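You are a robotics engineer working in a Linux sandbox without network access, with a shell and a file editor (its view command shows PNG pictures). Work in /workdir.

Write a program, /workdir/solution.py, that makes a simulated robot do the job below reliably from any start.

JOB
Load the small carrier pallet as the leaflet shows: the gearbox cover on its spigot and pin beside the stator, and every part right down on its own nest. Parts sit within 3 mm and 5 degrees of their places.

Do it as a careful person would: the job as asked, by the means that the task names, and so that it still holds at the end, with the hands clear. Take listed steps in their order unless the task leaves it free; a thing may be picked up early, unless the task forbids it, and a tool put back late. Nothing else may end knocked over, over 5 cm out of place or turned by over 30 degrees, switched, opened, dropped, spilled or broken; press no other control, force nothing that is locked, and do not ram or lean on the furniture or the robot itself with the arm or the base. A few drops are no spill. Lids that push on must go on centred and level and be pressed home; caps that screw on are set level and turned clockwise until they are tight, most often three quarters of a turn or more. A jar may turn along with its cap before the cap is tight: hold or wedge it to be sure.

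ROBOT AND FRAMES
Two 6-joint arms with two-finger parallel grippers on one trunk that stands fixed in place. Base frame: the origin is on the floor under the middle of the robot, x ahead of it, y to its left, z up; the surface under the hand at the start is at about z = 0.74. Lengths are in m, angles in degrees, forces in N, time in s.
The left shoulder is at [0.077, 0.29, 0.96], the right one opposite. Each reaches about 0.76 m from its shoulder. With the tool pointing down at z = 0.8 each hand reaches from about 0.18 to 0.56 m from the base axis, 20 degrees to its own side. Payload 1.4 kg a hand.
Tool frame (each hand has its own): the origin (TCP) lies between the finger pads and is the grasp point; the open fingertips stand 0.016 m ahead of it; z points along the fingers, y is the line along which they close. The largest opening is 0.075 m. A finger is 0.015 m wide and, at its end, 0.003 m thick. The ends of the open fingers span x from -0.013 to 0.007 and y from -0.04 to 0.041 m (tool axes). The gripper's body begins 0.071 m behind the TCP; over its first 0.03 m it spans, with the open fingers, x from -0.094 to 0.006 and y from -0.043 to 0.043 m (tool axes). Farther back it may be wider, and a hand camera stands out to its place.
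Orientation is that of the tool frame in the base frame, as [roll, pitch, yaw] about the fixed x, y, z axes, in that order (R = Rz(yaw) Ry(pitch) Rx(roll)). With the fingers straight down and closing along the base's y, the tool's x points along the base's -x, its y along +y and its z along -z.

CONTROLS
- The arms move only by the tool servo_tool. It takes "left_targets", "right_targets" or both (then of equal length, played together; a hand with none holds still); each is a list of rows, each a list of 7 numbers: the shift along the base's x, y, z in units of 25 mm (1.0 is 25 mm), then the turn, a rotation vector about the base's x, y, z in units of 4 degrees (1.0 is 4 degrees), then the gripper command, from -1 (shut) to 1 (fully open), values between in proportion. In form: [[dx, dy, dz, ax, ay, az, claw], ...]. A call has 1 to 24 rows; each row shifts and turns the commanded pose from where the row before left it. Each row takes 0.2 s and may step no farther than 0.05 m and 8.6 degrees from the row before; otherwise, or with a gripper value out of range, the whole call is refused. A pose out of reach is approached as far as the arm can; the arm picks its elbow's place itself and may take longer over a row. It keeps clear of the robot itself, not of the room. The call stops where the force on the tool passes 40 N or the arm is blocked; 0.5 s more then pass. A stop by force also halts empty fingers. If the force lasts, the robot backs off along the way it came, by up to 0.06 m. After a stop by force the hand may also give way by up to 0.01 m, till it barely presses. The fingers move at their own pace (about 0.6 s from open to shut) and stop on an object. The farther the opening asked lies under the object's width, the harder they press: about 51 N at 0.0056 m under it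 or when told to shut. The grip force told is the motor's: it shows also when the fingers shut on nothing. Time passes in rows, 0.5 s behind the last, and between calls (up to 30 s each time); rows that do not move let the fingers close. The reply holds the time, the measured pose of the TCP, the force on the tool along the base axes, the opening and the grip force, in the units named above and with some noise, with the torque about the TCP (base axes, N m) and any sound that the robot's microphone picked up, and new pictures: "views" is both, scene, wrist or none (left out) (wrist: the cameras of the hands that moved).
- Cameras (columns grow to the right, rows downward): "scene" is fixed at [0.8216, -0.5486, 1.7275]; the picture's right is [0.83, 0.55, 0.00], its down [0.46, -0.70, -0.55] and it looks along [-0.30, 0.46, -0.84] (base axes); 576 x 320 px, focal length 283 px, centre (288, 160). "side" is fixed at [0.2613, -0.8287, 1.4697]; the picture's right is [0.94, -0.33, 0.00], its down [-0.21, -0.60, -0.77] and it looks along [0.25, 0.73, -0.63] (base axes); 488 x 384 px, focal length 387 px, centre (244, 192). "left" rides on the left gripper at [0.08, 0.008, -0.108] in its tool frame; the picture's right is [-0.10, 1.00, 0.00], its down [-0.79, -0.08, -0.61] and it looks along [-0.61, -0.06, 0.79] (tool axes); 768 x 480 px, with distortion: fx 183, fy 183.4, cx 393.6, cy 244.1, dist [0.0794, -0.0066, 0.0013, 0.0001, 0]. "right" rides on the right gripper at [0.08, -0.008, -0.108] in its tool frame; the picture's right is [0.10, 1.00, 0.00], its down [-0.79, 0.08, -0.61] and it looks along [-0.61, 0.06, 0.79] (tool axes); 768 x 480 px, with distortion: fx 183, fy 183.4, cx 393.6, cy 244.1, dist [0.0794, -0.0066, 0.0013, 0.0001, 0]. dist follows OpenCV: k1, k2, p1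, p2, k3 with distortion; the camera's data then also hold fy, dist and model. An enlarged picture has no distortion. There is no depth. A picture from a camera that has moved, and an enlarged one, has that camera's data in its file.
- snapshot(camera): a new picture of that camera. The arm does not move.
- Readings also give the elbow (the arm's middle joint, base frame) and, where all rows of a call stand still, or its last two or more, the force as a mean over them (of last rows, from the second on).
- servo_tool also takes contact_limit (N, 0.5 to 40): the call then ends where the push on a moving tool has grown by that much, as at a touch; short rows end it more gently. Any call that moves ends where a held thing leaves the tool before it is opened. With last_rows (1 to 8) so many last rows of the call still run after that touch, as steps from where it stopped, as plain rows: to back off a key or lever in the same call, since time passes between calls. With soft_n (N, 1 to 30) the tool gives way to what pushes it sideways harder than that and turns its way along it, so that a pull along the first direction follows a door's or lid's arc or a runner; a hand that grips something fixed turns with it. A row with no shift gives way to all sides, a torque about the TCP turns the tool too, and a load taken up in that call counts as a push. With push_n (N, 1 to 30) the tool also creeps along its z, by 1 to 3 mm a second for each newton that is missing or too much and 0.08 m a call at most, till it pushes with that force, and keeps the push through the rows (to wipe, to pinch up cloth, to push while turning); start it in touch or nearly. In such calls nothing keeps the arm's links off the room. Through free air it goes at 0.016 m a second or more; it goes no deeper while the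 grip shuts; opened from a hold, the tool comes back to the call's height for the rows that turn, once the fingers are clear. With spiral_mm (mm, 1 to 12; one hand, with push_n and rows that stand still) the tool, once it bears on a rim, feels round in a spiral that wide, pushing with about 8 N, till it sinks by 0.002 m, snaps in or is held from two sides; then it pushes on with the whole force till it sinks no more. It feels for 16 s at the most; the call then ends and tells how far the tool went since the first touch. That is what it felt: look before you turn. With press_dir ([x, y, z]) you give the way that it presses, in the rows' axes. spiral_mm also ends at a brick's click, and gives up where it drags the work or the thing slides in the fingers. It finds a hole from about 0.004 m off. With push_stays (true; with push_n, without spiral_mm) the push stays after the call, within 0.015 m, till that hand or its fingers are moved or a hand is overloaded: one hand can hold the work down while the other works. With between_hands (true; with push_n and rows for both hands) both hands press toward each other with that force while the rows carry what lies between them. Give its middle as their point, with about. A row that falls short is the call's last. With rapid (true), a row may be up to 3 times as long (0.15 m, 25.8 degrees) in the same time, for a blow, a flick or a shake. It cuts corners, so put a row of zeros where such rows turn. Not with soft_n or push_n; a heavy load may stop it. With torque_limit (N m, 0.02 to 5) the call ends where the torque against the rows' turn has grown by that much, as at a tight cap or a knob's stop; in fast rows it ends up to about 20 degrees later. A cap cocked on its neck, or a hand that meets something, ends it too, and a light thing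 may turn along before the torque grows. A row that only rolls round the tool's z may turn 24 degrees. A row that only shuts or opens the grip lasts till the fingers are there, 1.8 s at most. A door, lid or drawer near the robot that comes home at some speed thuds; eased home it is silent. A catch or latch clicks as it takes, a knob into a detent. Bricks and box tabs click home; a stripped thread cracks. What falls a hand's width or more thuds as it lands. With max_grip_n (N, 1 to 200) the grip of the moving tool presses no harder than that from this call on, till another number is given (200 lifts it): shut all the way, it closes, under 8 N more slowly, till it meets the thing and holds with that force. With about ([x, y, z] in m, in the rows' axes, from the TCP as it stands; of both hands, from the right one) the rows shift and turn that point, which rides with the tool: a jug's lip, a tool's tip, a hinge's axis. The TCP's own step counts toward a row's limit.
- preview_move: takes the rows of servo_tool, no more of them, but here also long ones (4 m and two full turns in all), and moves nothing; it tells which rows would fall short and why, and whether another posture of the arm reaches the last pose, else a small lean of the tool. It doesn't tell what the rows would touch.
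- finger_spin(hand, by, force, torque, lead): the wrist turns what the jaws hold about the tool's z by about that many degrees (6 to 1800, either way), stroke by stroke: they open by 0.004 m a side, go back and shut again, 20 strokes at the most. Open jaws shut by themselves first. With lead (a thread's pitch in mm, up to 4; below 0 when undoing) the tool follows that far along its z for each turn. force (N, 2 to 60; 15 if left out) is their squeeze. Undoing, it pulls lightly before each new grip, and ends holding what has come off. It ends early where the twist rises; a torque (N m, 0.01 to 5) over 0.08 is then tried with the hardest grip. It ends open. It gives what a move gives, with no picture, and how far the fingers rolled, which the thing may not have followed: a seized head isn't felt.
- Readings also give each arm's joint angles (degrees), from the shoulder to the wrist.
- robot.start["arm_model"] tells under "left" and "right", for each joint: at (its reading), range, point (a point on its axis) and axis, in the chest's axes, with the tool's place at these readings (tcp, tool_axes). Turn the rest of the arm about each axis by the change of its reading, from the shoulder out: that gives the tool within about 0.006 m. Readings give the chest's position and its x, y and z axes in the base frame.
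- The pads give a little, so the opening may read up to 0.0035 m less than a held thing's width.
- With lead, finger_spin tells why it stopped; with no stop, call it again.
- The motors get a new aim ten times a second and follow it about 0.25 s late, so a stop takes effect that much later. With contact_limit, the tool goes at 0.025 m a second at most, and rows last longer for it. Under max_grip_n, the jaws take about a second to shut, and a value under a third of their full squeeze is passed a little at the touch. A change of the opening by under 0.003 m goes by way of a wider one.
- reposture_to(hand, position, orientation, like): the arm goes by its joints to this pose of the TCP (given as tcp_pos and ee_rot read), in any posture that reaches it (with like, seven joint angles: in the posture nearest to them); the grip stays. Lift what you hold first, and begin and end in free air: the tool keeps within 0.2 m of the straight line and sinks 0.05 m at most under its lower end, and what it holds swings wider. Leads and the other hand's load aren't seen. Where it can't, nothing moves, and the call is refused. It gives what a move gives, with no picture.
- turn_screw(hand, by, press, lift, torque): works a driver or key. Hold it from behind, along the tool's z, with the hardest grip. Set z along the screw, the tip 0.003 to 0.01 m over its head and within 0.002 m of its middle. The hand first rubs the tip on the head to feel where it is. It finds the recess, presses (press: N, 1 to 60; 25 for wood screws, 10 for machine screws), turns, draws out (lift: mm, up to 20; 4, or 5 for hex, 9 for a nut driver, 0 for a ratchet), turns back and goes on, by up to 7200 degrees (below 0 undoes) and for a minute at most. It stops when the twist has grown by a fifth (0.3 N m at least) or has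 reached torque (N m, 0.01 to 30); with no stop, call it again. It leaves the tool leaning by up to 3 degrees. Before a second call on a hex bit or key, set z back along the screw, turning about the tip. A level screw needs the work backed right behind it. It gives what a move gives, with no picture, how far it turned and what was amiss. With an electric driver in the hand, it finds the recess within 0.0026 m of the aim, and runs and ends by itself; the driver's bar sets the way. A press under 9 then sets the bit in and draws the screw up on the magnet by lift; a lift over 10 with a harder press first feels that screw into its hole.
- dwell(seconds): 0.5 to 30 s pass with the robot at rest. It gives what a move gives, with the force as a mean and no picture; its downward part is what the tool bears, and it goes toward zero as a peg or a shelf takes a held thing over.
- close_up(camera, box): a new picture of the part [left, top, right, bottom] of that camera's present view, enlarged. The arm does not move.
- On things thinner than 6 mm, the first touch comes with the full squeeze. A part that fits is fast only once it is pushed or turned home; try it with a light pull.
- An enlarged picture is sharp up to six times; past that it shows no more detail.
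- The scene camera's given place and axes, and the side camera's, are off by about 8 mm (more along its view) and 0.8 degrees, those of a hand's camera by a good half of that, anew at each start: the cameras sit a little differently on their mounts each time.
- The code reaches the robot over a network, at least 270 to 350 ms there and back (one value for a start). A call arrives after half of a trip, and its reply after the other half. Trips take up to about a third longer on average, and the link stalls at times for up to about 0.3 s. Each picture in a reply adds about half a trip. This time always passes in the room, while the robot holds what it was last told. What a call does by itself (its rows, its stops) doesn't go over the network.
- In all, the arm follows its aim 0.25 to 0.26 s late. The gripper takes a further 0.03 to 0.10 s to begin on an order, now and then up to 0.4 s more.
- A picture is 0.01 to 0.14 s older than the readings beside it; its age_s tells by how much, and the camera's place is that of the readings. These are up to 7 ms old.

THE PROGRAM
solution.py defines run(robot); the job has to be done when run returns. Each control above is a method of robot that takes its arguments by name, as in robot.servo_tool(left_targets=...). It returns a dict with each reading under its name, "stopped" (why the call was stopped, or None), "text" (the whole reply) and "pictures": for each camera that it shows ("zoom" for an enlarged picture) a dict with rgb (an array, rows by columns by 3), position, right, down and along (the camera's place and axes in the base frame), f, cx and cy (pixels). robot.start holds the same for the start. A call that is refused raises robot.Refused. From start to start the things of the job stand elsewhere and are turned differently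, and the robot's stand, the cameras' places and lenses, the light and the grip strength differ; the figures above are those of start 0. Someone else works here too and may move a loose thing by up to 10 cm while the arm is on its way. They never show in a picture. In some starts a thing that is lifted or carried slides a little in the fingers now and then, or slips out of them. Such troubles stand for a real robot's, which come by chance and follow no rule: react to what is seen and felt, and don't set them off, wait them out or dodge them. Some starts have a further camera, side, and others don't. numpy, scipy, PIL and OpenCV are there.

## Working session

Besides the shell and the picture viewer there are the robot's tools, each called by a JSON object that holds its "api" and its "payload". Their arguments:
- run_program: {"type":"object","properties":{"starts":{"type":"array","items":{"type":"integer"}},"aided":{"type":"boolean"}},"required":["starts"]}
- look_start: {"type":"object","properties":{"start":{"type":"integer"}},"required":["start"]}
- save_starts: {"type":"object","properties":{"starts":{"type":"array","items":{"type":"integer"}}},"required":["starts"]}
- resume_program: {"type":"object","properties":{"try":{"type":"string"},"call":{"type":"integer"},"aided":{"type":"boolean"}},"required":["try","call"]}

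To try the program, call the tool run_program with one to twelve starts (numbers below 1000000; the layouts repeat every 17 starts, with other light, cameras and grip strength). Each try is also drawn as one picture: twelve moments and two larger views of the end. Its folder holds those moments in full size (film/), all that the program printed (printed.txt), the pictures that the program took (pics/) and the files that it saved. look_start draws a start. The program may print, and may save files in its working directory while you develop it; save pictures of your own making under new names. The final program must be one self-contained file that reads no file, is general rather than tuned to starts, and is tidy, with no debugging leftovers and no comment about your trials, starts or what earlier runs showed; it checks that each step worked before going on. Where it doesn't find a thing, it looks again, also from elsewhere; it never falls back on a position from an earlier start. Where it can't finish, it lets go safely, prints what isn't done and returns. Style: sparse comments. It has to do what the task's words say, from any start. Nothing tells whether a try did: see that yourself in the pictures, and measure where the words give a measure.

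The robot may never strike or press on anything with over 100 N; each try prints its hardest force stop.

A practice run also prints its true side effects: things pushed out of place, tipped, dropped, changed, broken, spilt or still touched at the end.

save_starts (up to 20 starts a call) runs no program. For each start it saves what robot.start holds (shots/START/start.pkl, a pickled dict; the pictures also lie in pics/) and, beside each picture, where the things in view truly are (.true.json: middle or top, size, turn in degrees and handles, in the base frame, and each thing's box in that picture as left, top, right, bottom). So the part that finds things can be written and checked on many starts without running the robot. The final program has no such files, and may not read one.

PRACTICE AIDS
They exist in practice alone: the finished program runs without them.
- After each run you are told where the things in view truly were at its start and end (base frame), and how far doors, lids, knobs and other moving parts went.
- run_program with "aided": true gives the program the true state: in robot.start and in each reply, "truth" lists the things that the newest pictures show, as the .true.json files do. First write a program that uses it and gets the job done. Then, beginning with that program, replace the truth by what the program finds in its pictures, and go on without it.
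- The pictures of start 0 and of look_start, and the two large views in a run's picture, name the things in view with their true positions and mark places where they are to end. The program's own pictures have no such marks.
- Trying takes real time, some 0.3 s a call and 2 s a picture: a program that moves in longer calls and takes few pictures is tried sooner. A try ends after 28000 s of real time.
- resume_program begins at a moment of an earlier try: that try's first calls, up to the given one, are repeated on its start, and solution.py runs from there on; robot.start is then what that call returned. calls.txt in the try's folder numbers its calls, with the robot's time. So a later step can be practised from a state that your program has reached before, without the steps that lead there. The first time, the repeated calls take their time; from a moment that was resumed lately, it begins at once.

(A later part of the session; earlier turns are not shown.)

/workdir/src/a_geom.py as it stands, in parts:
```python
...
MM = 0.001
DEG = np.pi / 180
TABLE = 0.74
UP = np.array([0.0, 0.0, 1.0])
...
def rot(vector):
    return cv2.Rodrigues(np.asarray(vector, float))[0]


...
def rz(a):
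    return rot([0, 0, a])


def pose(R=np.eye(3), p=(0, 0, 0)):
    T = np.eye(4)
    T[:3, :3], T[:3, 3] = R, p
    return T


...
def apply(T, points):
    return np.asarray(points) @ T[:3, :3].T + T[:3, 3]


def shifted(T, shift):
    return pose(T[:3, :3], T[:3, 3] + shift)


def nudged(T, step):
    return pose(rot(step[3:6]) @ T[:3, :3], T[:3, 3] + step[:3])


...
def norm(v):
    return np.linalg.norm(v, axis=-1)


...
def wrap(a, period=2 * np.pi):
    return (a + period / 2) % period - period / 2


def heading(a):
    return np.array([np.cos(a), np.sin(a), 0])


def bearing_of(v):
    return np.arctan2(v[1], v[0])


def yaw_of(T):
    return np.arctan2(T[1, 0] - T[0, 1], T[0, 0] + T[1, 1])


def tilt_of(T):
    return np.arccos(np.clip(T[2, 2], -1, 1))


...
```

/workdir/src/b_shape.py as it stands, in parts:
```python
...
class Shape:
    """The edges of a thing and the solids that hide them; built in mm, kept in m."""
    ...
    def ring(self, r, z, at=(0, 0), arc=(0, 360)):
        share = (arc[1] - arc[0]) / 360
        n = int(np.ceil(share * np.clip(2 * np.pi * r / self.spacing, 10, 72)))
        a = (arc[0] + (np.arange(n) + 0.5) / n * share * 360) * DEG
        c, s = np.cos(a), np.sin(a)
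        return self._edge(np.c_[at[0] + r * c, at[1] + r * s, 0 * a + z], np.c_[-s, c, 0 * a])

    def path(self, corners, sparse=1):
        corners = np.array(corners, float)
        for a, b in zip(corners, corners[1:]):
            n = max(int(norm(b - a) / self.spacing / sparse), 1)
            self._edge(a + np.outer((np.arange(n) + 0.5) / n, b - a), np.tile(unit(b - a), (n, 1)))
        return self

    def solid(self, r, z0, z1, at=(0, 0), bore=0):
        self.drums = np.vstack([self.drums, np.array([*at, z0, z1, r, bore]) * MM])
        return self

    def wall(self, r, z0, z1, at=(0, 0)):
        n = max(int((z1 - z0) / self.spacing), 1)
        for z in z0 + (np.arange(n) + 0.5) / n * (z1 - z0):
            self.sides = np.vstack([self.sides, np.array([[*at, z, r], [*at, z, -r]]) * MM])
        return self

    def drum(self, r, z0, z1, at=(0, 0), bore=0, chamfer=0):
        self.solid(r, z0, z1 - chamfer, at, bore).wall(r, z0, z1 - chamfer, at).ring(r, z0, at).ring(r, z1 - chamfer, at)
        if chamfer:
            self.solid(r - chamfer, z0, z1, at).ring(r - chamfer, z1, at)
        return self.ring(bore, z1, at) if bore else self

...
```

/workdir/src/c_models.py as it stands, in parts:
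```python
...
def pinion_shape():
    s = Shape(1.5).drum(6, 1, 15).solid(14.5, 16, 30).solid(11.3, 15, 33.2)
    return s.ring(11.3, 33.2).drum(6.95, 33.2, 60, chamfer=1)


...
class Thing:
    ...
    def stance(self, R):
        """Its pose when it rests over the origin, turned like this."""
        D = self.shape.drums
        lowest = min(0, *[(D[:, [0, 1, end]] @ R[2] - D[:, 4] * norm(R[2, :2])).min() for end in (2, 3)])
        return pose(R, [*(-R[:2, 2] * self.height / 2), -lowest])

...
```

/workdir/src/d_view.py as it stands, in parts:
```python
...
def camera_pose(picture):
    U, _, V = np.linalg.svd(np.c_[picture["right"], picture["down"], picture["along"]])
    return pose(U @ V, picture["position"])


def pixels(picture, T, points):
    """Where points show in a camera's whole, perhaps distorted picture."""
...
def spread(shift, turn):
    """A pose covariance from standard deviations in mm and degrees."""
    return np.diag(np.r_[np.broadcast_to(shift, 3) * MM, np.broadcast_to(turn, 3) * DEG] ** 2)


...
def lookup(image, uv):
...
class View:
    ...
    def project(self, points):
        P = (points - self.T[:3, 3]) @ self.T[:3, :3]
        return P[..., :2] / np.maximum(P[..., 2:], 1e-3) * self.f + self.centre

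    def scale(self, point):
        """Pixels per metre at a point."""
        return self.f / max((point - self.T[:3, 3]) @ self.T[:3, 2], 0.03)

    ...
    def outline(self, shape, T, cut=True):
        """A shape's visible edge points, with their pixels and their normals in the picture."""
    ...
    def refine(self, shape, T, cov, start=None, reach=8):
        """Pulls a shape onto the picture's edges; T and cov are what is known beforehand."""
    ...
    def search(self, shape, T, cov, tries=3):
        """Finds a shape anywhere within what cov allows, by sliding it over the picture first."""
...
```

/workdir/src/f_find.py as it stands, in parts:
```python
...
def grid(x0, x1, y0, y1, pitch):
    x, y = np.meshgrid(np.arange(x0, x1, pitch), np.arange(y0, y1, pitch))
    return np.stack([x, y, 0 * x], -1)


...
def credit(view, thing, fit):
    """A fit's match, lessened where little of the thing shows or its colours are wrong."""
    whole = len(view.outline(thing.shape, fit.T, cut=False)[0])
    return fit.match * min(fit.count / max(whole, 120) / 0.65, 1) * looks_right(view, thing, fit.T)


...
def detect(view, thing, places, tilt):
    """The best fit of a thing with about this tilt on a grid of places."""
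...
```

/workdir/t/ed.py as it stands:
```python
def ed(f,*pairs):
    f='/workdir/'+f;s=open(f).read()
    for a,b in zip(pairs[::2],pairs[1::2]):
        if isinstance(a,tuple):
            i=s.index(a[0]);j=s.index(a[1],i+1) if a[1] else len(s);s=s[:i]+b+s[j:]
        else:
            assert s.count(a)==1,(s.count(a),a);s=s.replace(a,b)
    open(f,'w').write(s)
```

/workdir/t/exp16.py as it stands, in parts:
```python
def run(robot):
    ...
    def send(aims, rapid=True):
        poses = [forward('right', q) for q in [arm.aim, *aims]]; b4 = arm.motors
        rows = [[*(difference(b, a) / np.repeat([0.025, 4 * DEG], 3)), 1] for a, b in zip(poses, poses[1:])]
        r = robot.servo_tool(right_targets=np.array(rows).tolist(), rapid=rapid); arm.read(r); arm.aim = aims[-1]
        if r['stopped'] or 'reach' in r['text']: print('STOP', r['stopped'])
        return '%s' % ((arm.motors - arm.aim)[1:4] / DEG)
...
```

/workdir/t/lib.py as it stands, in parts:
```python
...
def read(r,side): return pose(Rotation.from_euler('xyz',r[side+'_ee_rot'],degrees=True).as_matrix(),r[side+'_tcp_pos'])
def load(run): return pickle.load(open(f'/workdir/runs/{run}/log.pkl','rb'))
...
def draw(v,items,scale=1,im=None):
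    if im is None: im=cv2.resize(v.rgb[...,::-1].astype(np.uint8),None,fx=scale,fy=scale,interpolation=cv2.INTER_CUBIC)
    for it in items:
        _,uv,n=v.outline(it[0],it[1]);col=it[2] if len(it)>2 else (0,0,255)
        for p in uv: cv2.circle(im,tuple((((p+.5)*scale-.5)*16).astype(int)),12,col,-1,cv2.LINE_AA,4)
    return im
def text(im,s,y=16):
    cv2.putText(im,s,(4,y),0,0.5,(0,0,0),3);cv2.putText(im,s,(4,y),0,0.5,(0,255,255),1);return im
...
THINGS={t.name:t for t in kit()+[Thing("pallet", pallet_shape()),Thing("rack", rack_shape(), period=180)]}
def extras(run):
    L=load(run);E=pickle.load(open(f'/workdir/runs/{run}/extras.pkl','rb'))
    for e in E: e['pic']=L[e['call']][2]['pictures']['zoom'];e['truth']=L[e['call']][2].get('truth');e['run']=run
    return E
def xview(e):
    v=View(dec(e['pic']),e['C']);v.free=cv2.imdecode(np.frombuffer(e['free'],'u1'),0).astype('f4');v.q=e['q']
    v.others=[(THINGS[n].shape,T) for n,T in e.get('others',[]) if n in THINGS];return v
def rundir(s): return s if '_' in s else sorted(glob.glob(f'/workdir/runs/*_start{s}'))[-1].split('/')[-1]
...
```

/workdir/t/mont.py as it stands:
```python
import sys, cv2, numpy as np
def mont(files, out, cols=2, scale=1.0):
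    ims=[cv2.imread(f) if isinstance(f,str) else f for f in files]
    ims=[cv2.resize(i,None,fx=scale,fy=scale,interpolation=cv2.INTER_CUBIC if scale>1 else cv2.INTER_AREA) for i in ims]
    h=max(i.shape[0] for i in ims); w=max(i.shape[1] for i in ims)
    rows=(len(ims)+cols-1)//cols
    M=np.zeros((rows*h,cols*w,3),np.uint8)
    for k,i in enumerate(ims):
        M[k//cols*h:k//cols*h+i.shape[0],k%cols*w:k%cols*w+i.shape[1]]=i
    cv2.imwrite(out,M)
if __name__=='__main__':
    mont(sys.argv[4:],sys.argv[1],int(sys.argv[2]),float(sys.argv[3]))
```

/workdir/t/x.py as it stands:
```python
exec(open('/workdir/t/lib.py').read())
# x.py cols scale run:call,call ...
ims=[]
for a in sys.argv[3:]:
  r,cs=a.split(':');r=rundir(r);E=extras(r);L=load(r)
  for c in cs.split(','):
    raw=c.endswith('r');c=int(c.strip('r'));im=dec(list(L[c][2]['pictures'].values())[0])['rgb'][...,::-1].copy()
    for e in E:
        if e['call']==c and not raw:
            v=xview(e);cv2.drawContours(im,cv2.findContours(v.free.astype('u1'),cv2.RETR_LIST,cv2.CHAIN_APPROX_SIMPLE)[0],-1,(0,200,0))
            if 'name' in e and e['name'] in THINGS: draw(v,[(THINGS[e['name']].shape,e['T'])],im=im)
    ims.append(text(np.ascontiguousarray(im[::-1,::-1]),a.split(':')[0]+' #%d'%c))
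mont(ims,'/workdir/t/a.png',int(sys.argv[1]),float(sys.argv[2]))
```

```bash
cd /workdir; cat > t/calls.py <<'E'
exec(open('t/lib.py').read())
L=load(rundir(sys.argv[1]));side=sys.argv[2]
for i in range(int(sys.argv[3]),int(sys.argv[4])):
    n,k,r,_=L[i]
    if 'clock' in r: print(i,n[:5],r.get('clock'),r.get(side+'_tcp_pos'),r.get(side+'_ee_rot'),r[side+'_width'],r[side+'_force'],len(k.get(side+'_targets',[])),*[(t['centre'],t['yaw'],t['tilt']) for t in r.get('truth') or [] if sys.argv[5:] and sys.argv[5] in t['name']])
E
python3 t/calls.py 12 right 356 368 pinion; grep -n -A14 'plan wide' runs/021_start12/out.txt | cut -c1-150; grep -n rack runs/021_start1[236]/out.txt | cut -c1-100; python3 t/x.py 3 0.6 12:40,415,419,421,424,429
```

```text
356 servo 661.3 [0.5184, -0.0956, 0.8002] [-179.3, 16.3, -152.6] 0.046 [-1.1, -1.6, -0.3] 2 ([0.443, -0.344, 0.77], 83.0, 0)
357 servo 662.5 [0.5181, -0.0968, 0.7958] [-179.4, 15.9, -152.8] 0.046 [-5.0, -1.7, -0.9] 2 ([0.443, -0.344, 0.77], 83.0, 0)
358 servo 663.8 [0.5183, -0.096, 0.7917] [-179.3, 16.1, -152.6] 0.046 [-6.5, -2.2, -2.1] 2 ([0.443, -0.344, 0.77], 83.0, 0)
359 servo 664.9 [0.5181, -0.0958, 0.7916] [-179.4, 16.0, -152.6] 0.046 [-3.7, -2.1, -1.8] 1 ([0.443, -0.344, 0.77], 83.0, 0)
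360 servo 666.5 [0.5183, -0.0959, 0.7917] [-179.4, 16.1, -152.7] 0.065 [-3.0, -1.7, -0.9] 3 ([0.443, -0.344, 0.77], 83.0, 0)
361 servo 669.8 [0.5198, -0.0959, 0.8334] [-179.4, 16.0, -152.7] 0.065 [7.4, 3.3, 0.4] 12 ([0.443, -0.344, 0.77], 83.0, 0)
364 servo 676.5 [0.3883, -0.4619, 0.8178] [-179.7, 7.2, 152.7] 0.0528 [-0.2, -0.1, -0.5] 19 ([0.469, -0.325, 0.756], 126.0, 90)
366 servo 680.0 [0.388, -0.4619, 0.784] [-179.4, 7.3, 152.3] 0.0528 [-0.4, 0.0, -0.2] 10 ([0.469, -0.325, 0.756], 126.0, 90)
262:plan wide bearing 2.6/2.6 here 0.9 right tilt 15 [0. 47.] [-49. -148. 30. 45.] [-17. 41. 99. 22. 1. 0.] [24. 54. 67. 41. -1. -4.]
263-  #318 sight wide bearing m0.75 n257 [-0.8 -3.3 -1.7 0.1 0.3 -0. ] truth [469. -420.] 0 -128.0 0
264-      tap [-0. 0.6 0.1 -0. 0.2 -0. ] [0. 1.3 -0. 0. 0.3 -0. ] [-0.1 1.2 -1.1 1.2 0.3 0. ]
265-  #321 sight wide bearing m0.77 n261 [1.1 3.7 0.9 0.2 0. -0. ] truth [469. -420.] 0 -128.0 0
266-      tap [0.3 -0.5 -0. 0. -0.3 0. ] [0.2 -1.5 -0.1 0. -0.4 -0. ] [-0.1 2. 0.5 1.2 0.6 0. ]
267-      tap [0.1 0.7 0.2 0. 0. 0. ] [0.1 1.1 0. 0. 0. -0. ] [-0.1 0.8 -0.8 1.2 0.5 0. ]
268-  #324 sight wide bearing m0.77 n264 [-0.6 -1.3 -0.4 0.1 0.1 -0. ] truth [469. -420.] 0 -128.0 0
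269-  slid [-2.5 0.5 -5.4 0.3 0.6 -0.1]
270-      tap [-0. 0.7 0.1 -0.1 -0. 0. ] [0. 1.1 0. -0.2 -0. 0. ] [-0.1 0.5 -0.6 1.2 0.5 0. ]
271-      tap [-0.1 -0.3 0. 0.1 -0. 0. ] [-0. -0.8 -0. -0. 0. -0. ] [-0.1 1.3 0.5 0.1 0.5 0. ]
272-      tap [-0. 0.5 0.1 0. -0. 0. ] [0. 0. 0. 0. -0. -0.] [-0.1 0.3 -0.3 1.1 0.5 0. ]
273-      tap [-0. 0.4 0.1 0. -0. 0. ] [0. 0.2 0. 0. -0. -0. ] [-0.1 0.6 -0.1 1.1 0.5 0. ]
274-      tap [-0. 0.2 0.1 0. -0. 0. ] [0. 0.1 -0. -0. -0. 0. ] [-0.1 0.8 0.1 1.1 0.5 0. ]
275-      tap [-0. 0.1 0.1 0.1 -0. 0. ] [0. -0. 0.3 0. 0. 0.1] [-0.1 1. 0.3 0.4 0.5 0. ]
276-  shut [0.8 -0.3 -0.1 0.1 -0.1 -0. ] 46.0
runs/021_start12/out.txt:11:  #29 seek rack m0.51 n111 [0. 0. 0. 0. 0. 0.]
runs/021_start12/out.txt:16:  #36 seek rack m0.64 n235 [0. 0. 0. 0. 0. 0.]
runs/021_start13/out.txt:14:  #35 seek rack m0.65 n233 [0. 0. 0. 0. 0. 0.]
runs/021_start16/out.txt:11:  #30 seek rack m0.48 n140 [0. 0. 0. 0. 0. 0.]
```

View /workdir/t/a.png

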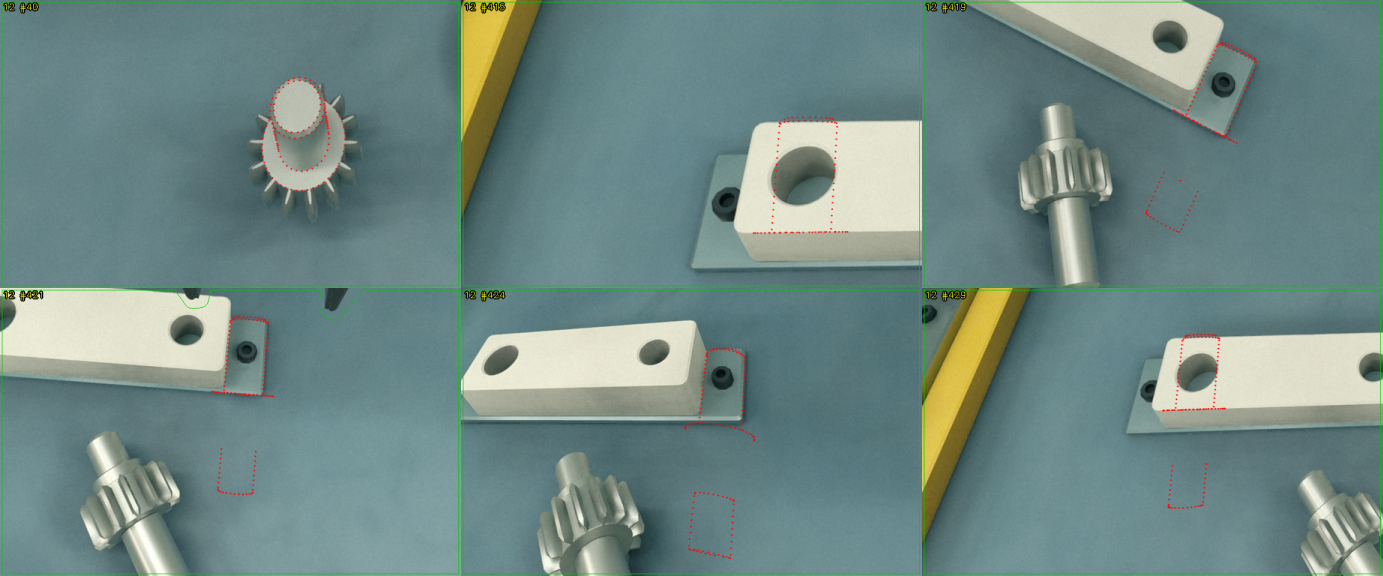

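```bash
cd /workdir; python3 - <<'E'
exec(open('t/lib.py').read())
L=load('021_start12')
C=read(L[361][2],'right')
for row in np.array(L[364][1]['right_targets']):
    C=nudged(C,row[:6]*np.repeat([.025,4*DEG],3)); print(C[:3,3],end=' ')
print()
E=[e for e in extras('021_start12') if e['call']>409]
p=THINGS['pinion'];ims=[];out=[]
T0=shifted(p.stance(rot(heading((-144+90)*DEG)*90*DEG)),[.469,-.325,TABLE+.0015])
for e in E:
    v=xview(e);v.others=[o for o in v.others if o[0] is not p.shape]
    if len(v.outline(p.shape,T0)[0])<100 or v.scale(T0[:3,3])<2500: continue
    f=max((v.search(p.shape,shifted(p.stance(rot(heading(a*DEG)*90*DEG)),[.469,-.325,TABLE+.0015]),spread((12,12,3),(3,3,6))) for a in (-54,-64,-74,-84,-94,-104)),key=lambda f:f.match)
    print(e['call'],'%.2f %d scale %.1f'%(f.match,f.count,v.scale(T0[:3,3])/1000),apply(f.T,[0,0,.03]),round(bearing_of(f.T[:3,2])/DEG),round(tilt_of(f.T)/DEG))
    out.append((e['call'],f.T,f.match))
    c=v.project(apply(f.T,[0,0,.03]));s=5.5/v.scale(T0[:3,3])*1000
    im=draw(v,[(p.shape,f.T)],scale=s);ims.append(text(cv2.getRectSubPix(im,(400,400),tuple(c*s)),str(e['call'])))
pickle.dump(out,open('t/pin.pkl','wb'))
mont(ims[:12],'t/a.png',4,1)
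E
```

```text
[ 0.525 -0.094  0.861] [ 0.531 -0.134  0.851] [ 0.532 -0.169  0.851] [ 0.53  -0.203  0.851] [ 0.525 -0.236  0.851] [ 0.518 -0.268  0.85 ] [ 0.509 -0.299  0.85 ] [ 0.497 -0.329  0.849] [ 0.483 -0.356  0.849] [ 0.467 -0.382  0.848] [ 0.449 -0.407  0.847] [ 0.43  -0.429  0.846] [ 0.409 -0.448  0.845] [ 0.387 -0.466  0.843] [ 0.385 -0.461  0.809] [ 0.384 -0.46   0.8  ] [ 0.384 -0.46   0.8  ] [ 0.384 -0.46   0.8  ] [ 0.388 -0.462  0.809] 
410 0.65 153 scale 5.2 [ 0.471 -0.325  0.756] -144 89
419 0.61 125 scale 4.6 [ 0.471 -0.325  0.759] -144 87
433 0.58 154 scale 4.7 [ 0.471 -0.324  0.758] -144 90
```

View /workdir/t/a.png

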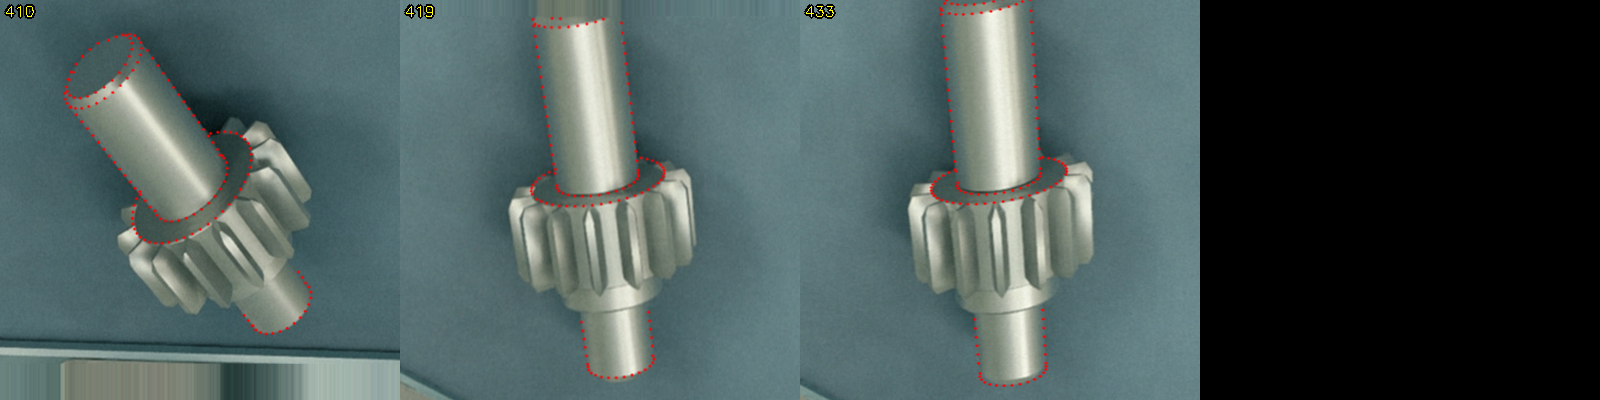

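```bash
cd /workdir; cat > t/an23.py <<'E'
exec(open('t/lib.py').read())
np.set_printoptions(precision=1)
def A():
    s = Shape(1.5).drum(6, 1, 13.7).drum(8.5, 13.7, 18).solid(14.5, 19.5, 31).wall(15.5, 20.5, 31).solid(11.3, 18, 33.2)
    return s.ring(11.3, 33.2).drum(6.95, 33.2, 60, chamfer=1)
def B():
    s=A()
    for a in np.arange(7)*360/7*DEG: s.path([15.5*heading(a)+z*UP for z in (20.5,31)],sparse=1)
    return s
p=THINGS['pinion'];old=p.shape
Tt=pickle.load(open('t/pin.pkl','rb'))[0][1]
E=[e for e in extras('021_start12') if e['call']>409]
for e in E:
    if e['call']>520: break
    v=xview(e);v.others=[o for o in v.others if o[0] is not old]
    if len(v.outline(old,Tt)[0])<60: continue
    print(e['call'],e['tag'][:6],'%.1f'%(v.scale(Tt[:3,3])/1000),end=' | ')
    for sh in old,A(),B():
        p.shape=sh
        t=v.search(sh,Tt,spread(3,3));print('true %.2f'%credit(v,p,t),end=' ')
        if e['tag']=='survey':
            f=detect(v,p,grid(.32,.62,-.48,-.18,.0018)+UP*TABLE,90)
            print('det %.2f %3.0f'%(f.match,norm(f.T[:3,3]-Tt[:3,3])/MM),end=' | ')
        elif e.get('name')=='pinion':
            print('fal %.2f    '%credit(v,p,v.search(sh,e['T'],spread(3,3))),end=' | ')
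    print()
E
python3 t/an23.py | grep -v pallet
```

```text
410 sight 5.2 | true 0.65 fal 0.14     | true 0.65 fal 0.13     | true 0.61 fal 0.12     | 
414 survey 1.1 | true 0.40 det 0.40   5 | true 0.35 det 0.32   5 | true 0.39 det 0.35   5 | 
418 survey 1.3 | true 0.36 det 0.35   1 | true 0.38 det 0.38   1 | true 0.43 det 0.41   1 | 
419 seek 4.6 | true 0.59 fal 0.49     | true 0.61 fal 0.35     | true 0.64 fal 0.31     | 
421 sight 4.6 | true 0.63 fal 0.41     | true 0.62 fal 0.31     | true 0.61 fal 0.27     | 
424 sight 4.7 | true 0.44 fal 0.24     | true 0.50 fal 0.16     | true 0.59 fal 0.14     | 
428 survey 1.1 | true 0.42 det 0.40   6 | true 0.35 det 0.34   7 | true 0.39 det 0.37   8 | 
429 seek 4.2 | true 0.43 fal 0.39     | true 0.48 fal 0.27     | true 0.54 fal 0.24     | 
432 survey 1.2 | true 0.37 det 0.29  44 | true 0.38 det 0.38   1 | true 0.43 det 0.41   0 | 
433 seek 4.7 | true 0.59 fal 0.44     | true 0.52 fal 0.28     | true 0.52 fal 0.32     | 
436 survey 1.5 | true 0.44 det 0.44   3 | true 0.42 det 0.34  10 | true 0.45 det 0.44   4 | 
443 survey 1.0 | true 0.38 det 0.39  10 | true 0.39 det 0.38   2 | true 0.43 det 0.41   4 | 
447 survey 0.8 | true 0.38 det 0.39   3 | true 0.39 det 0.39   1 | true 0.41 det 0.40   3 | 
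474 survey 1.0 | true 0.40 det 0.40   2 | true 0.41 det 0.41   3 | true 0.44 det 0.44   3 | 
478 survey 0.8 | true 0.40 det 0.40   3 | true 0.41 det 0.40   2 | true 0.43 det 0.43   2 | 
498 survey 0.6 | true 0.44 Traceback (most recent call last):
  File "/workdir/t/an23.py", line 23, in <module>
    print('det %.2f %3.0f'%(f.match,norm(f.T[:3,3]-Tt[:3,3])/MM),end=' | ')
                                         ~~~^^^^^^
TypeError: 'NoneType' object is not subscriptable
```

```bash
cd /workdir; python3 - <<'E'
import sys; sys.path.insert(0,'t')
from ed import ed
ed('src/c_models.py',
("    s = Shape(1.5).drum(6, 1, 15)","    return s.ring(11.3"),
'''    s = Shape(1.5).drum(6, 1, 13.7).drum(8.5, 13.7, 18).solid(14.5, 19.5, 31).wall(15.5, 20.5, 31).solid(11.3, 18, 33.2)
    for a in np.arange(7) * 2 * np.pi / 7:
        s.path([15.5 * heading(a) + z * UP for z in (20.5, 31)])
''')
E
cat > t/an24.py <<'E'
exec(open('t/lib.py').read())
import collections
name=sys.argv[1];p=THINGS[name];out=collections.defaultdict(list)
for run in sorted(glob.glob('runs/02*'))+sorted(glob.glob('runs/019*')):
    run=run[5:];tr=None;L=load(run)
    for e in extras(run):
        if e.get('name')!=name: continue
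        for i in range(e['call'],-1,-1):
            c=[t for t in L[i][2].get('truth') or [] if all(w in t['name'].split() for w in name.split())]
            if c: break
        v=xview(e);v.others=[o for o in v.others if o[0] is not p.shape]
        f=v.refine(p.shape,e['T'],spread(2,2),reach=4)
        ok=norm(apply(f.T,[0,-.0215*(name=='cover'),p.height/2])-c[0]['centre'])<.012 and abs(tilt_of(f.T)/DEG-c[0]['tilt'])<8 and (not p.period or abs(wrap(yaw_of(f.T)-(c[0]['yaw']+90)*DEG))<.15)
        out[e['tag'].split()[0],bool(ok),bool(tilt_of(f.T)>.3)].append(credit(v,p,f) if e['tag'][:4] in('seek','chec') else f.match)
for k in sorted(out): print(k,len(out[k]),np.percentile(out[k],[0,10,50,90,100]).round(2))
E
python3 t/an24.py pinion & python3 t/an24.py rotor > t/o2.txt; wait; echo; cat t/o2.txt; python3 t/an24.py stator
```

```text
('check', False, False) 6 [0.57 0.57 0.58 0.62 0.64]
('check', True, False) 13 [0.57 0.6  0.66 0.71 0.72]
('held', False, False) 13 [0.49 0.52 0.6  0.64 0.65]
('held', True, False) 35 [0.34 0.44 0.6  0.69 0.72]
('seek', False, False) 38 [0.19 0.22 0.27 0.63 0.78]
('seek', False, True) 55 [0.   0.19 0.25 0.32 0.38]
('seek', True, False) 10 [0.55 0.63 0.68 0.76 0.78]
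('sight', False, False) 12 [0.11 0.52 0.54 0.63 0.64]
('sight', False, True) 4 [0.09 0.12 0.23 0.3  0.32]
('sight', True, False) 38 [0.46 0.53 0.64 0.69 0.71]

('check', False, False) 2 [0.74 0.74 0.74 0.74 0.74]
('check', True, False) 20 [0.67 0.7  0.75 0.78 0.79]
('held', False, False) 10 [0.59 0.65 0.7  0.81 0.82]
('held', True, False) 36 [0.57 0.6  0.68 0.77 0.79]
('held', True, True) 11 [0.6  0.61 0.74 0.76 0.8 ]
('seek', False, False) 64 [0.15 0.22 0.4  0.5  0.82]
('seek', False, True) 29 [0.21 0.23 0.29 0.39 0.42]
('seek', True, False) 10 [0.73 0.74 0.78 0.84 0.85]
('seek', True, True) 4 [0.6  0.61 0.62 0.7  0.73]
('sight', False, False) 12 [0.04 0.13 0.77 0.83 0.86]
('sight', True, False) 34 [0.67 0.74 0.78 0.85 0.87]
('sight', True, True) 18 [0.5  0.53 0.59 0.67 0.71]
('check', False, False) 8 [0.   0.4  0.74 0.76 0.76]
('check', True, False) 20 [0.   0.   0.66 0.74 0.75]
('held', False, False) 38 [0.32 0.34 0.61 0.71 0.73]
('held', True, False) 71 [0.47 0.56 0.66 0.71 0.76]
('seek', False, False) 10 [0.   0.45 0.72 0.78 0.78]
('seek', True, False) 25 [0.   0.   0.75 0.79 0.82]
('sight', False, False) 42 [0.22 0.25 0.7  0.76 0.78]
('sight', True, False) 74 [0.29 0.64 0.73 0.77 0.8 ]
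```

```bash
cd /workdir; grep -n -E 'stator|settle' runs/021_start13/out.txt | sed 's/\[0. 0. 0. 0. 0. 0.\]//;s/stator//' | cut -c1-165 | sed -n '5,52p;88,120p'
```

```text
116:plan  18.8/5.8 here 3.2 right tilt 55 [42.5 26. ] [-220. -540. 0. -85.] [-7. 70. 52. 9. -33. -26.] [-40. 22. 145. -30. -41. -38.]
117:  #165 sight  m0.72 n487 [1.1 4.2 -1. 0.1 -0.1 0.3] truth [744. -334.] 0 -153.0 0
120:  #169 sight  m0.66 n459 [-0.1 -1.7 -0.5 0.2 -0.1 -0.3] truth [744. -334.] 0 -153.0 0
130:  #180 held w27.0  m0.60 n374 [0.9 2.6 0.7 0.3 -0.5 0.5] truth [741. -332.] 20 -152.0 1
131:  #183 held w27.0  m0.61 n372 [0.2 -0.1 -0.2 0.1 -0. 0.5] truth [396. -491.] 27 -174.0 2
137:  #190 held w27.0  m0.61 n379 [-0.1 -0.1 0. -0.1 -0.2 0.5] truth [400. -492.] 9 -174.0 0
148:  #203 sight  m0.71 n493 [-0.1 0.2 -1.2 0.1 -0.5 0. ] truth [401. -491.] 0 -174.0 0
149:plan  4.9/2.9 here 0.3 right tilt 50 [-42.5 26. ] [69. -105. 27. 0.] [-21. 22. 142. -22. 41. 43.] [19. 66. 53. 9. 8. 8.]
150:  #205 sight  m0.72 n517 [1.8 2.2 -0.1 0.1 -0.1 0.1] truth [401. -491.] 0 -174.0 0
152:  #208 sight  m0.71 n495 [0.2 0.7 -0.6 0.1 -0.1 0.1] truth [401. -491.] 0 -174.0 0
156:  #213 held w27.4  m0.60 n415 [0.1 -1.5 0.1 0. -0.2 -0.6] truth [395. -489.] 19 -175.0 2
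157:  #216 held w27.4  m0.57 n441 [3.4 0.3 -1.3 -0.4 -3.4 -1.5] truth [686. -57.] 57 -91.0 2
160:  #220 held w27.4  m0.55 n448 [0.2 0.1 -0.1 0. -0.2 -0.2] truth [691. -56.] 46 -89.0 0
173:  settle 11 [-0.2 0. -1. -0. 0.1 -0. ]
187:  #243 held w27.0  m0.58 n447 [1.7 0.9 0.3 1.1 -1.8 -1. ] truth [692. -54.] 40 -90.0 1
204:  settle 15 [-0.2 -0.7 -3.8 0.3 -0.9 -0.1]
221:  #273 held w26.2  m0.57 n467 [3.1 1.3 -0.3 1.4 -3.1 -3. ] truth [689. -55.] 39 -92.0 3
236:  settle 13 [0.2 0.6 -2.5 -0.6 1.4 0.2]
262:  settle 10 [1. 0. -2.6 -0.8 1.6 0.2]
263:  #309 held w26.2  m0.58 n474 [4.5 1.2 -0.7 1.3 -5.2 -1.7] truth [688. -55.] 39 -91.0 7
283:  settle 18 [-0.7 -1. -4. -2.4 6.7 0.2]
302:  settle 18 [5.8 3.9 11.7 -1.5 4.7 0.9]
303:  #348 held w26.2  m0.59 n473 [1.4 0.3 -0. 0.2 -2. -0.4] truth [682. -56.] 26 -91.0 7
323:  settle 18 [3.4 3.6 11.2 -2.1 6.6 0.7]
342:  settle 18 [7.2 2.3 3.6 -2.3 6.2 1. ]
343:  #387 held w26.2  m0.61 n472 [1.1 0.6 0.6 0.9 -1.5 -0.1] truth [681. -58.] 32 -90.0 9
363:  settle 18 [6.8 1.9 7.3 -2.8 7.5 0.5]
364:: it does not go down
387:  #428 seek  m0.52 n382  truth [402. -488.] 0 -175.0 0
388:plan  6.2/2.9 here 0.3 right tilt 50 [-42.5 26. ] [69. -105. 27. 0.] [-18. 23. 149. -41. 45. 36.] [19. 66. 51. 9. 4. 5.]
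389:  #430 sight  m0.25 n420 [-0.1 0.9 -9.8 -0.4 -1.1 -1.1] truth [402. -488.] 0 -175.0 0
390:: it is not where it was
392:  #435 seek  m0.52 n379  truth [402. -488.] 0 -175.0 0
393:plan  5.7/2.8 here 0.3 right tilt 50 [-42.5 26. ] [69. -105. 27. 0.] [-18. 22. 146. -34. 45. 36.] [19. 66. 51. 9. 4. 4.]
394:  #437 sight  m0.32 n493 [-0.7 2. -7. 3.5 -0.6 0.5] truth [402. -488.] 0 -175.0 0
395:: it is not where it was
397:  #442 seek  m0.50 n358  truth [402. -488.] 0 -175.0 0
398:plan  6.4/2.9 here 0.3 right tilt 50 [-42.5 26. ] [69. -105. 27. 0.] [-16. 23. 148. -41. 49. 33.] [18. 66. 51. 9. 4. 4.]
399:  #444 sight  m0.23 n377 [0.1 1.6 -14.1 1.3 -0.6 -0.9] truth [402. -488.] 0 -175.0 0
400:: it is not where it was
402:  #449 seek  m0.52 n368  truth [402. -488.] 0 -175.0 0
403:plan  6.2/2.9 here 0.3 right tilt 50 [-42.5 26. ] [69. -105. 27. 0.] [-18. 23. 149. -42. 45. 36.] [18. 66. 51. 9. 4. 4.]
404:  #451 sight  m0.24 n442 [-0.7 0.8 -3.6 0.3 -1.1 0.5] truth [402. -488.] 0 -175.0 0
405:: it is not where it was
407:  #456 seek  m0.52 n376  truth [402. -488.] 0 -175.0 0
408:plan  5.7/2.9 here 0.3 right tilt 50 [-42.5 26. ] [69. -105. 27. 0.] [-18. 22. 147. -35. 46. 36.] [18. 66. 51. 9. 4. 4.]
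409:  #458 sight  m0.30 n485 [-0.2 2.1 -6.3 3. -0.2 0.6] truth [402. -488.] 0 -175.0 0
410:: it is not where it was
723:  #802 held w27.4  m0.58 n380 [3.3 2.8 -0.9 -0. -0.2 5.6] truth [404. -486.] 24 -169.0 1
724:  #805 held w27.4  m0.56 n378 [-0. 0.3 -0.1 0.4 -0. -0.5] truth [399. -432.] 30 77.0 1
727:  #809 held w27.4  m0.58 n380 [-0. 0.2 -0. 0.2 -0. 0.5] truth [396. -431.] 3 77.0 1
733:  #817 sight  m0.57 n395 [0.1 -0.8 0.6 -0.3 -0. -0.6] truth [397. -431.] 0 76.0 0
734:plan  4.6/3.0 here 0.2 right tilt 50 [-42.5 26. ] [69. -105. 27. 0.] [-31. 19. 152. -44. -7. -5.] [22. 65. 53. 12. 22. 21.]
735:  #819 sight  m0.49 n477 [-2.6 1.3 -4. 0.2 0.5 1.8] truth [397. -431.] 0 76.0 0
737:  #822 sight  m0.60 n476 [-1.2 -0.7 -0.5 0.2 0.3 0.1] truth [397. -431.] 0 76.0 0
745:  #831 held w27.4  m0.56 n405 [0.4 -1.3 -0.2 0.2 0.1 -0.2] truth [392. -429.] 19 75.0 2
746:  #834 held w27.4  m0.55 n405 [0.1 -0.1 -0.1 -0.1 0. 0.1] truth [683. -52.] 65 90.0 1
755:  #844 held w27.4  m0.54 n405 [-0. 0. 0.1 -0. -0.1 0.7] truth [688. -58.] 43 89.0 0
774:  #861 sight  m0.54 n490 [-1.7 -0.4 -1.5 -0.1 -0.1 -1.1] truth [686. -56.] 27 88.0 0
777:  #866 check  m0.55 n560 [0.5 1.6 0.5 -0.3 0.2 0.4] truth [686. -56.] 27 88.0 0
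785:  #868 check  m0.56 n583 [0. 0.1 1. 0. -0.2 0.1] truth [686. -56.] 27 88.0 0
```

```bash
cd /workdir; sed -n 157,222p runs/021_start13/out.txt | grep -v tap | cut -c1-150; python3 t/calls.py 13 right 220 243 stator | cut -c1-170;  python3 t/x.py 3 0.6 13:220,221,243,427,428,430
```

```text
  #216 held w27.4 stator m0.57 n441 [3.4 0.3 -1.3 -0.4 -3.4 -1.5] truth [686. -57.] 57 -91.0 2
  #217 pallet m0.69 n200 [0.2 0.1 0.4 0.2 -0.3 -0. ]
  #220 held w27.4 stator m0.55 n448 [0.2 0.1 -0.1 0. -0.2 -0.2] truth [691. -56.] 46 -89.0 0
  #221 pallet m0.62 n161 [-0.6 0.7 -0. -0.1 0.3 0. ]
  settle 11 [-0.2 0. -1. -0. 0.1 -0. ]
   down 11 [-0.4 -0.3 11. -0.1 0.1 0. ]
   down 8 [-0.5 -0.7 9.3 -0.1 -0.3 0. ]
   down 5 [-1.1 -0.7 8.8 -0.1 0.1 0.1]
   down 2 [2.5 0.5 11. 0. -0.5 0.1]
  #243 held w27.0 stator m0.58 n447 [1.7 0.9 0.3 1.1 -1.8 -1. ] truth [692. -54.] 40 -90.0 1
  #244 pallet m0.59 n155 [0.1 -0.1 -0. 0. -0.2 -0. ]
  settle 15 [-0.2 -0.7 -3.8 0.3 -0.9 -0.1]
   down 11 [-4.5 -2.4 1.6 -0.7 2.5 0. ]
   down 8 [7.1 1.9 11.5 0.2 -0.5 -0. ]
   down 5 [4.1 1.4 10.9 0.2 -0.4 -0.1]
   down 2 [8.7 3.1 11.3 0.6 -1.5 -0.1]
  #273 held w26.2 stator m0.57 n467 [3.1 1.3 -0.3 1.4 -3.1 -3. ] truth [689. -55.] 39 -92.0 3
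  #274 pallet m0.58 n157 [-0.3 0.1 0.4 -0.1 0.5 -0.1]
222 servo 469.4 [0.6915, -0.083, 0.8359] [175.9, 48.9, -172.3] 0.0274 [6.4, 1.7, -5.4] 2 ([0.689, -0.05, 0.804], -89.0, 0)
223 servo 470.7 [0.6913, -0.0947, 0.833] [176.2, 47.8, -173.0] 0.0274 [10.8, 4.2, -5.2] 2 ([0.687, -0.058, 0.8], -90.0, 1)
224 servo 472.1 [0.6909, -0.0878, 0.8299] [175.9, 48.5, -172.7] 0.0274 [8.0, 2.6, -6.5] 2 ([0.689, -0.055, 0.797], -89.0, 0)
225 servo 473.4 [0.6903, -0.0878, 0.8303] [176.0, 48.4, -172.7] 0.0274 [9.8, 3.7, -5.7] 2 ([0.688, -0.055, 0.798], -90.0, 0)
226 servo 474.7 [0.6905, -0.0879, 0.8312] [175.9, 48.5, -172.7] 0.0274 [-8.4, -2.2, -8.5] 2 ([0.689, -0.055, 0.799], -90.0, 0)
227 servo 476.1 [0.6886, -0.0882, 0.8317] [176.2, 47.8, -172.5] 0.0274 [8.3, 2.6, -5.5] 2 ([0.686, -0.055, 0.799], -90.0, 1)
228 servo 477.4 [0.6892, -0.0785, 0.8352] [175.9, 48.9, -172.1] 0.0274 [12.0, 3.9, -5.8] 2 ([0.687, -0.045, 0.803], -89.0, 0)
229 servo 478.8 [0.6912, -0.0905, 0.8346] [176.1, 48.5, -172.9] 0.0274 [-3.4, -0.9, -7.1] 2 ([0.688, -0.053, 0.802], -90.0, 0)
230 servo 480.0 [0.6958, -0.0891, 0.8418] [175.6, 49.7, -173.2] 0.0274 [0.4, 1.2, -6.3] 2 ([0.693, -0.052, 0.81], -90.0, 1)
231 servo 481.4 [0.6902, -0.0889, 0.8353] [176.1, 48.1, -172.7] 0.0274 [-0.4, 0.2, -5.9] 2 ([0.687, -0.054, 0.804], -90.0, 0)
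232 servo 482.6 [0.6926, -0.0885, 0.8373] [175.9, 48.7, -172.9] 0.0274 [-7.1, -3.5, -5.7] 2 ([0.69, -0.053, 0.805], -90.0, 0)
233 servo 483.8 [0.692, -0.0877, 0.8319] [176.0, 48.5, -172.7] 0.0274 [7.5, 2.5, -6.1] 2 ([0.689, -0.053, 0.8], -90.0, 0)
234 servo 485.1 [0.6909, -0.0898, 0.824] [176.1, 48.4, -172.7] 0.0274 [9.5, 3.8, -6.3] 2 ([0.688, -0.054, 0.792], -90.0, 0)
235 servo 486.3 [0.6917, -0.0887, 0.8302] [176.0, 48.9, -172.8] 0.027 [-4.5, -1.2, -7.6] 2 ([0.69, -0.054, 0.798], -90.0, 1)
236 servo 487.5 [0.6956, -0.0875, 0.8335] [175.7, 49.7, -173.0] 0.027 [1.8, 0.7, -5.6] 2 ([0.694, -0.052, 0.802], -90.0, 2)
237 servo 488.8 [0.6919, -0.09, 0.8297] [176.1, 48.5, -172.8] 0.027 [-14.8, -5.3, -7.4] 2 ([0.69, -0.054, 0.798], -90.0, 1)
238 servo 490.2 [0.6936, -0.0885, 0.8303] [176.0, 48.9, -172.8] 0.027 [-13.3, -4.8, -6.1] 2 ([0.692, -0.053, 0.799], -90.0, 1)
239 servo 491.4 [0.6948, -0.0884, 0.832] [176.0, 49.1, -172.8] 0.027 [-18.8, -6.6, -4.8] 2 ([0.693, -0.053, 0.802], -90.0, 1)
240 servo 493.4 [0.6891, -0.0896, 0.8322] [176.5, 47.2, -172.4] 0.027 [3.4, 1.2, -6.3] 6 ([0.686, -0.055, 0.8], -90.0, 1)
241 servo 494.7 [0.6963, -0.0897, 0.8454] [175.8, 49.6, -173.1] 0.027 [-1.4, 0.2, -5.6] 2 ([0.694, -0.052, 0.814], -90.0, 2)
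242 servo 495.9 [0.6944, -0.0911, 0.8353] [175.9, 48.1, -173.0] 0.027 [-7.8, -1.5, -6.9] 2 ([0.692, -0.054, 0.804], -90.0, 1)
```

View /workdir/t/a.png

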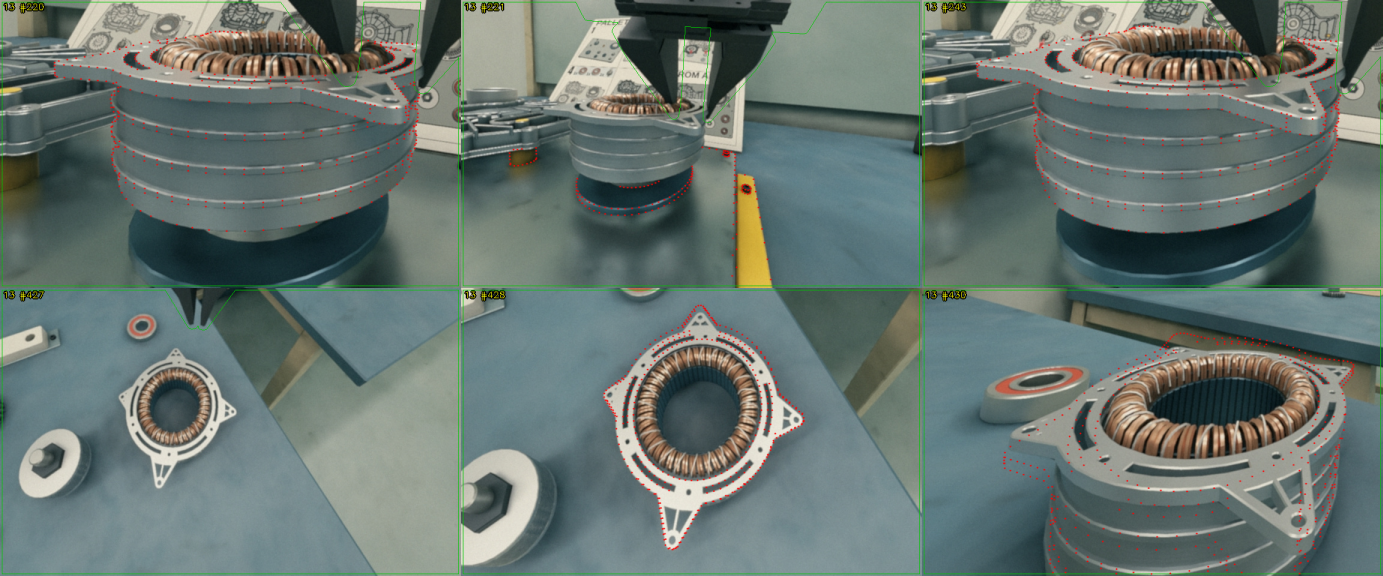

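```bash
cd /workdir; cat > t/orth.py <<'E'
exec(open('t/lib.py').read())
import json
ims=[]
for s in range(17):
    st=pickle.load(open(f'shots/{s}/start.pkl','rb'))
    th={t['name']:t for f in glob.glob(f'/workdir/shots/{s}/pics/*.true.json') for t in json.load(open(f))['things']}
    t=th['small carrier pallet'];P=pose(rz((t['yaw']+90)*DEG),[*t['centre'][:2],TABLE])
    p=st['pictures']['scene'];G=apply(P,grid(-.45,.45,-.8,.8,.004)).transpose(1,0,2)[::-1,::-1]
    im=np.ascontiguousarray(lookup(p['rgb'],pixels(p,camera_pose(p),G))[...,::-1])
    cv2.rectangle(im,(int((.8-.61)/.004),int((.45-.15)/.004)),(int((.8+.61)/.004),int((.45+.35)/.004)),(0,0,255))
    ims.append(text(im,str(s)))
e=[e for e in extras('021_start16') if e.get('name')=='rack'][0];v=xview(e)
ims.append(cv2.resize(draw(v,[(THINGS['rack'].shape,e['T'])]),(400,225)))
e=[e for e in extras('021_start12') if e.get('name')=='rack'][1];v=xview(e)
ims.append(cv2.resize(draw(v,[(THINGS['rack'].shape,e['T'])]),(400,225)))
mont(ims,'t/a.png',4,1)
E
python3 t/orth.py
```

```text
(no output)
```

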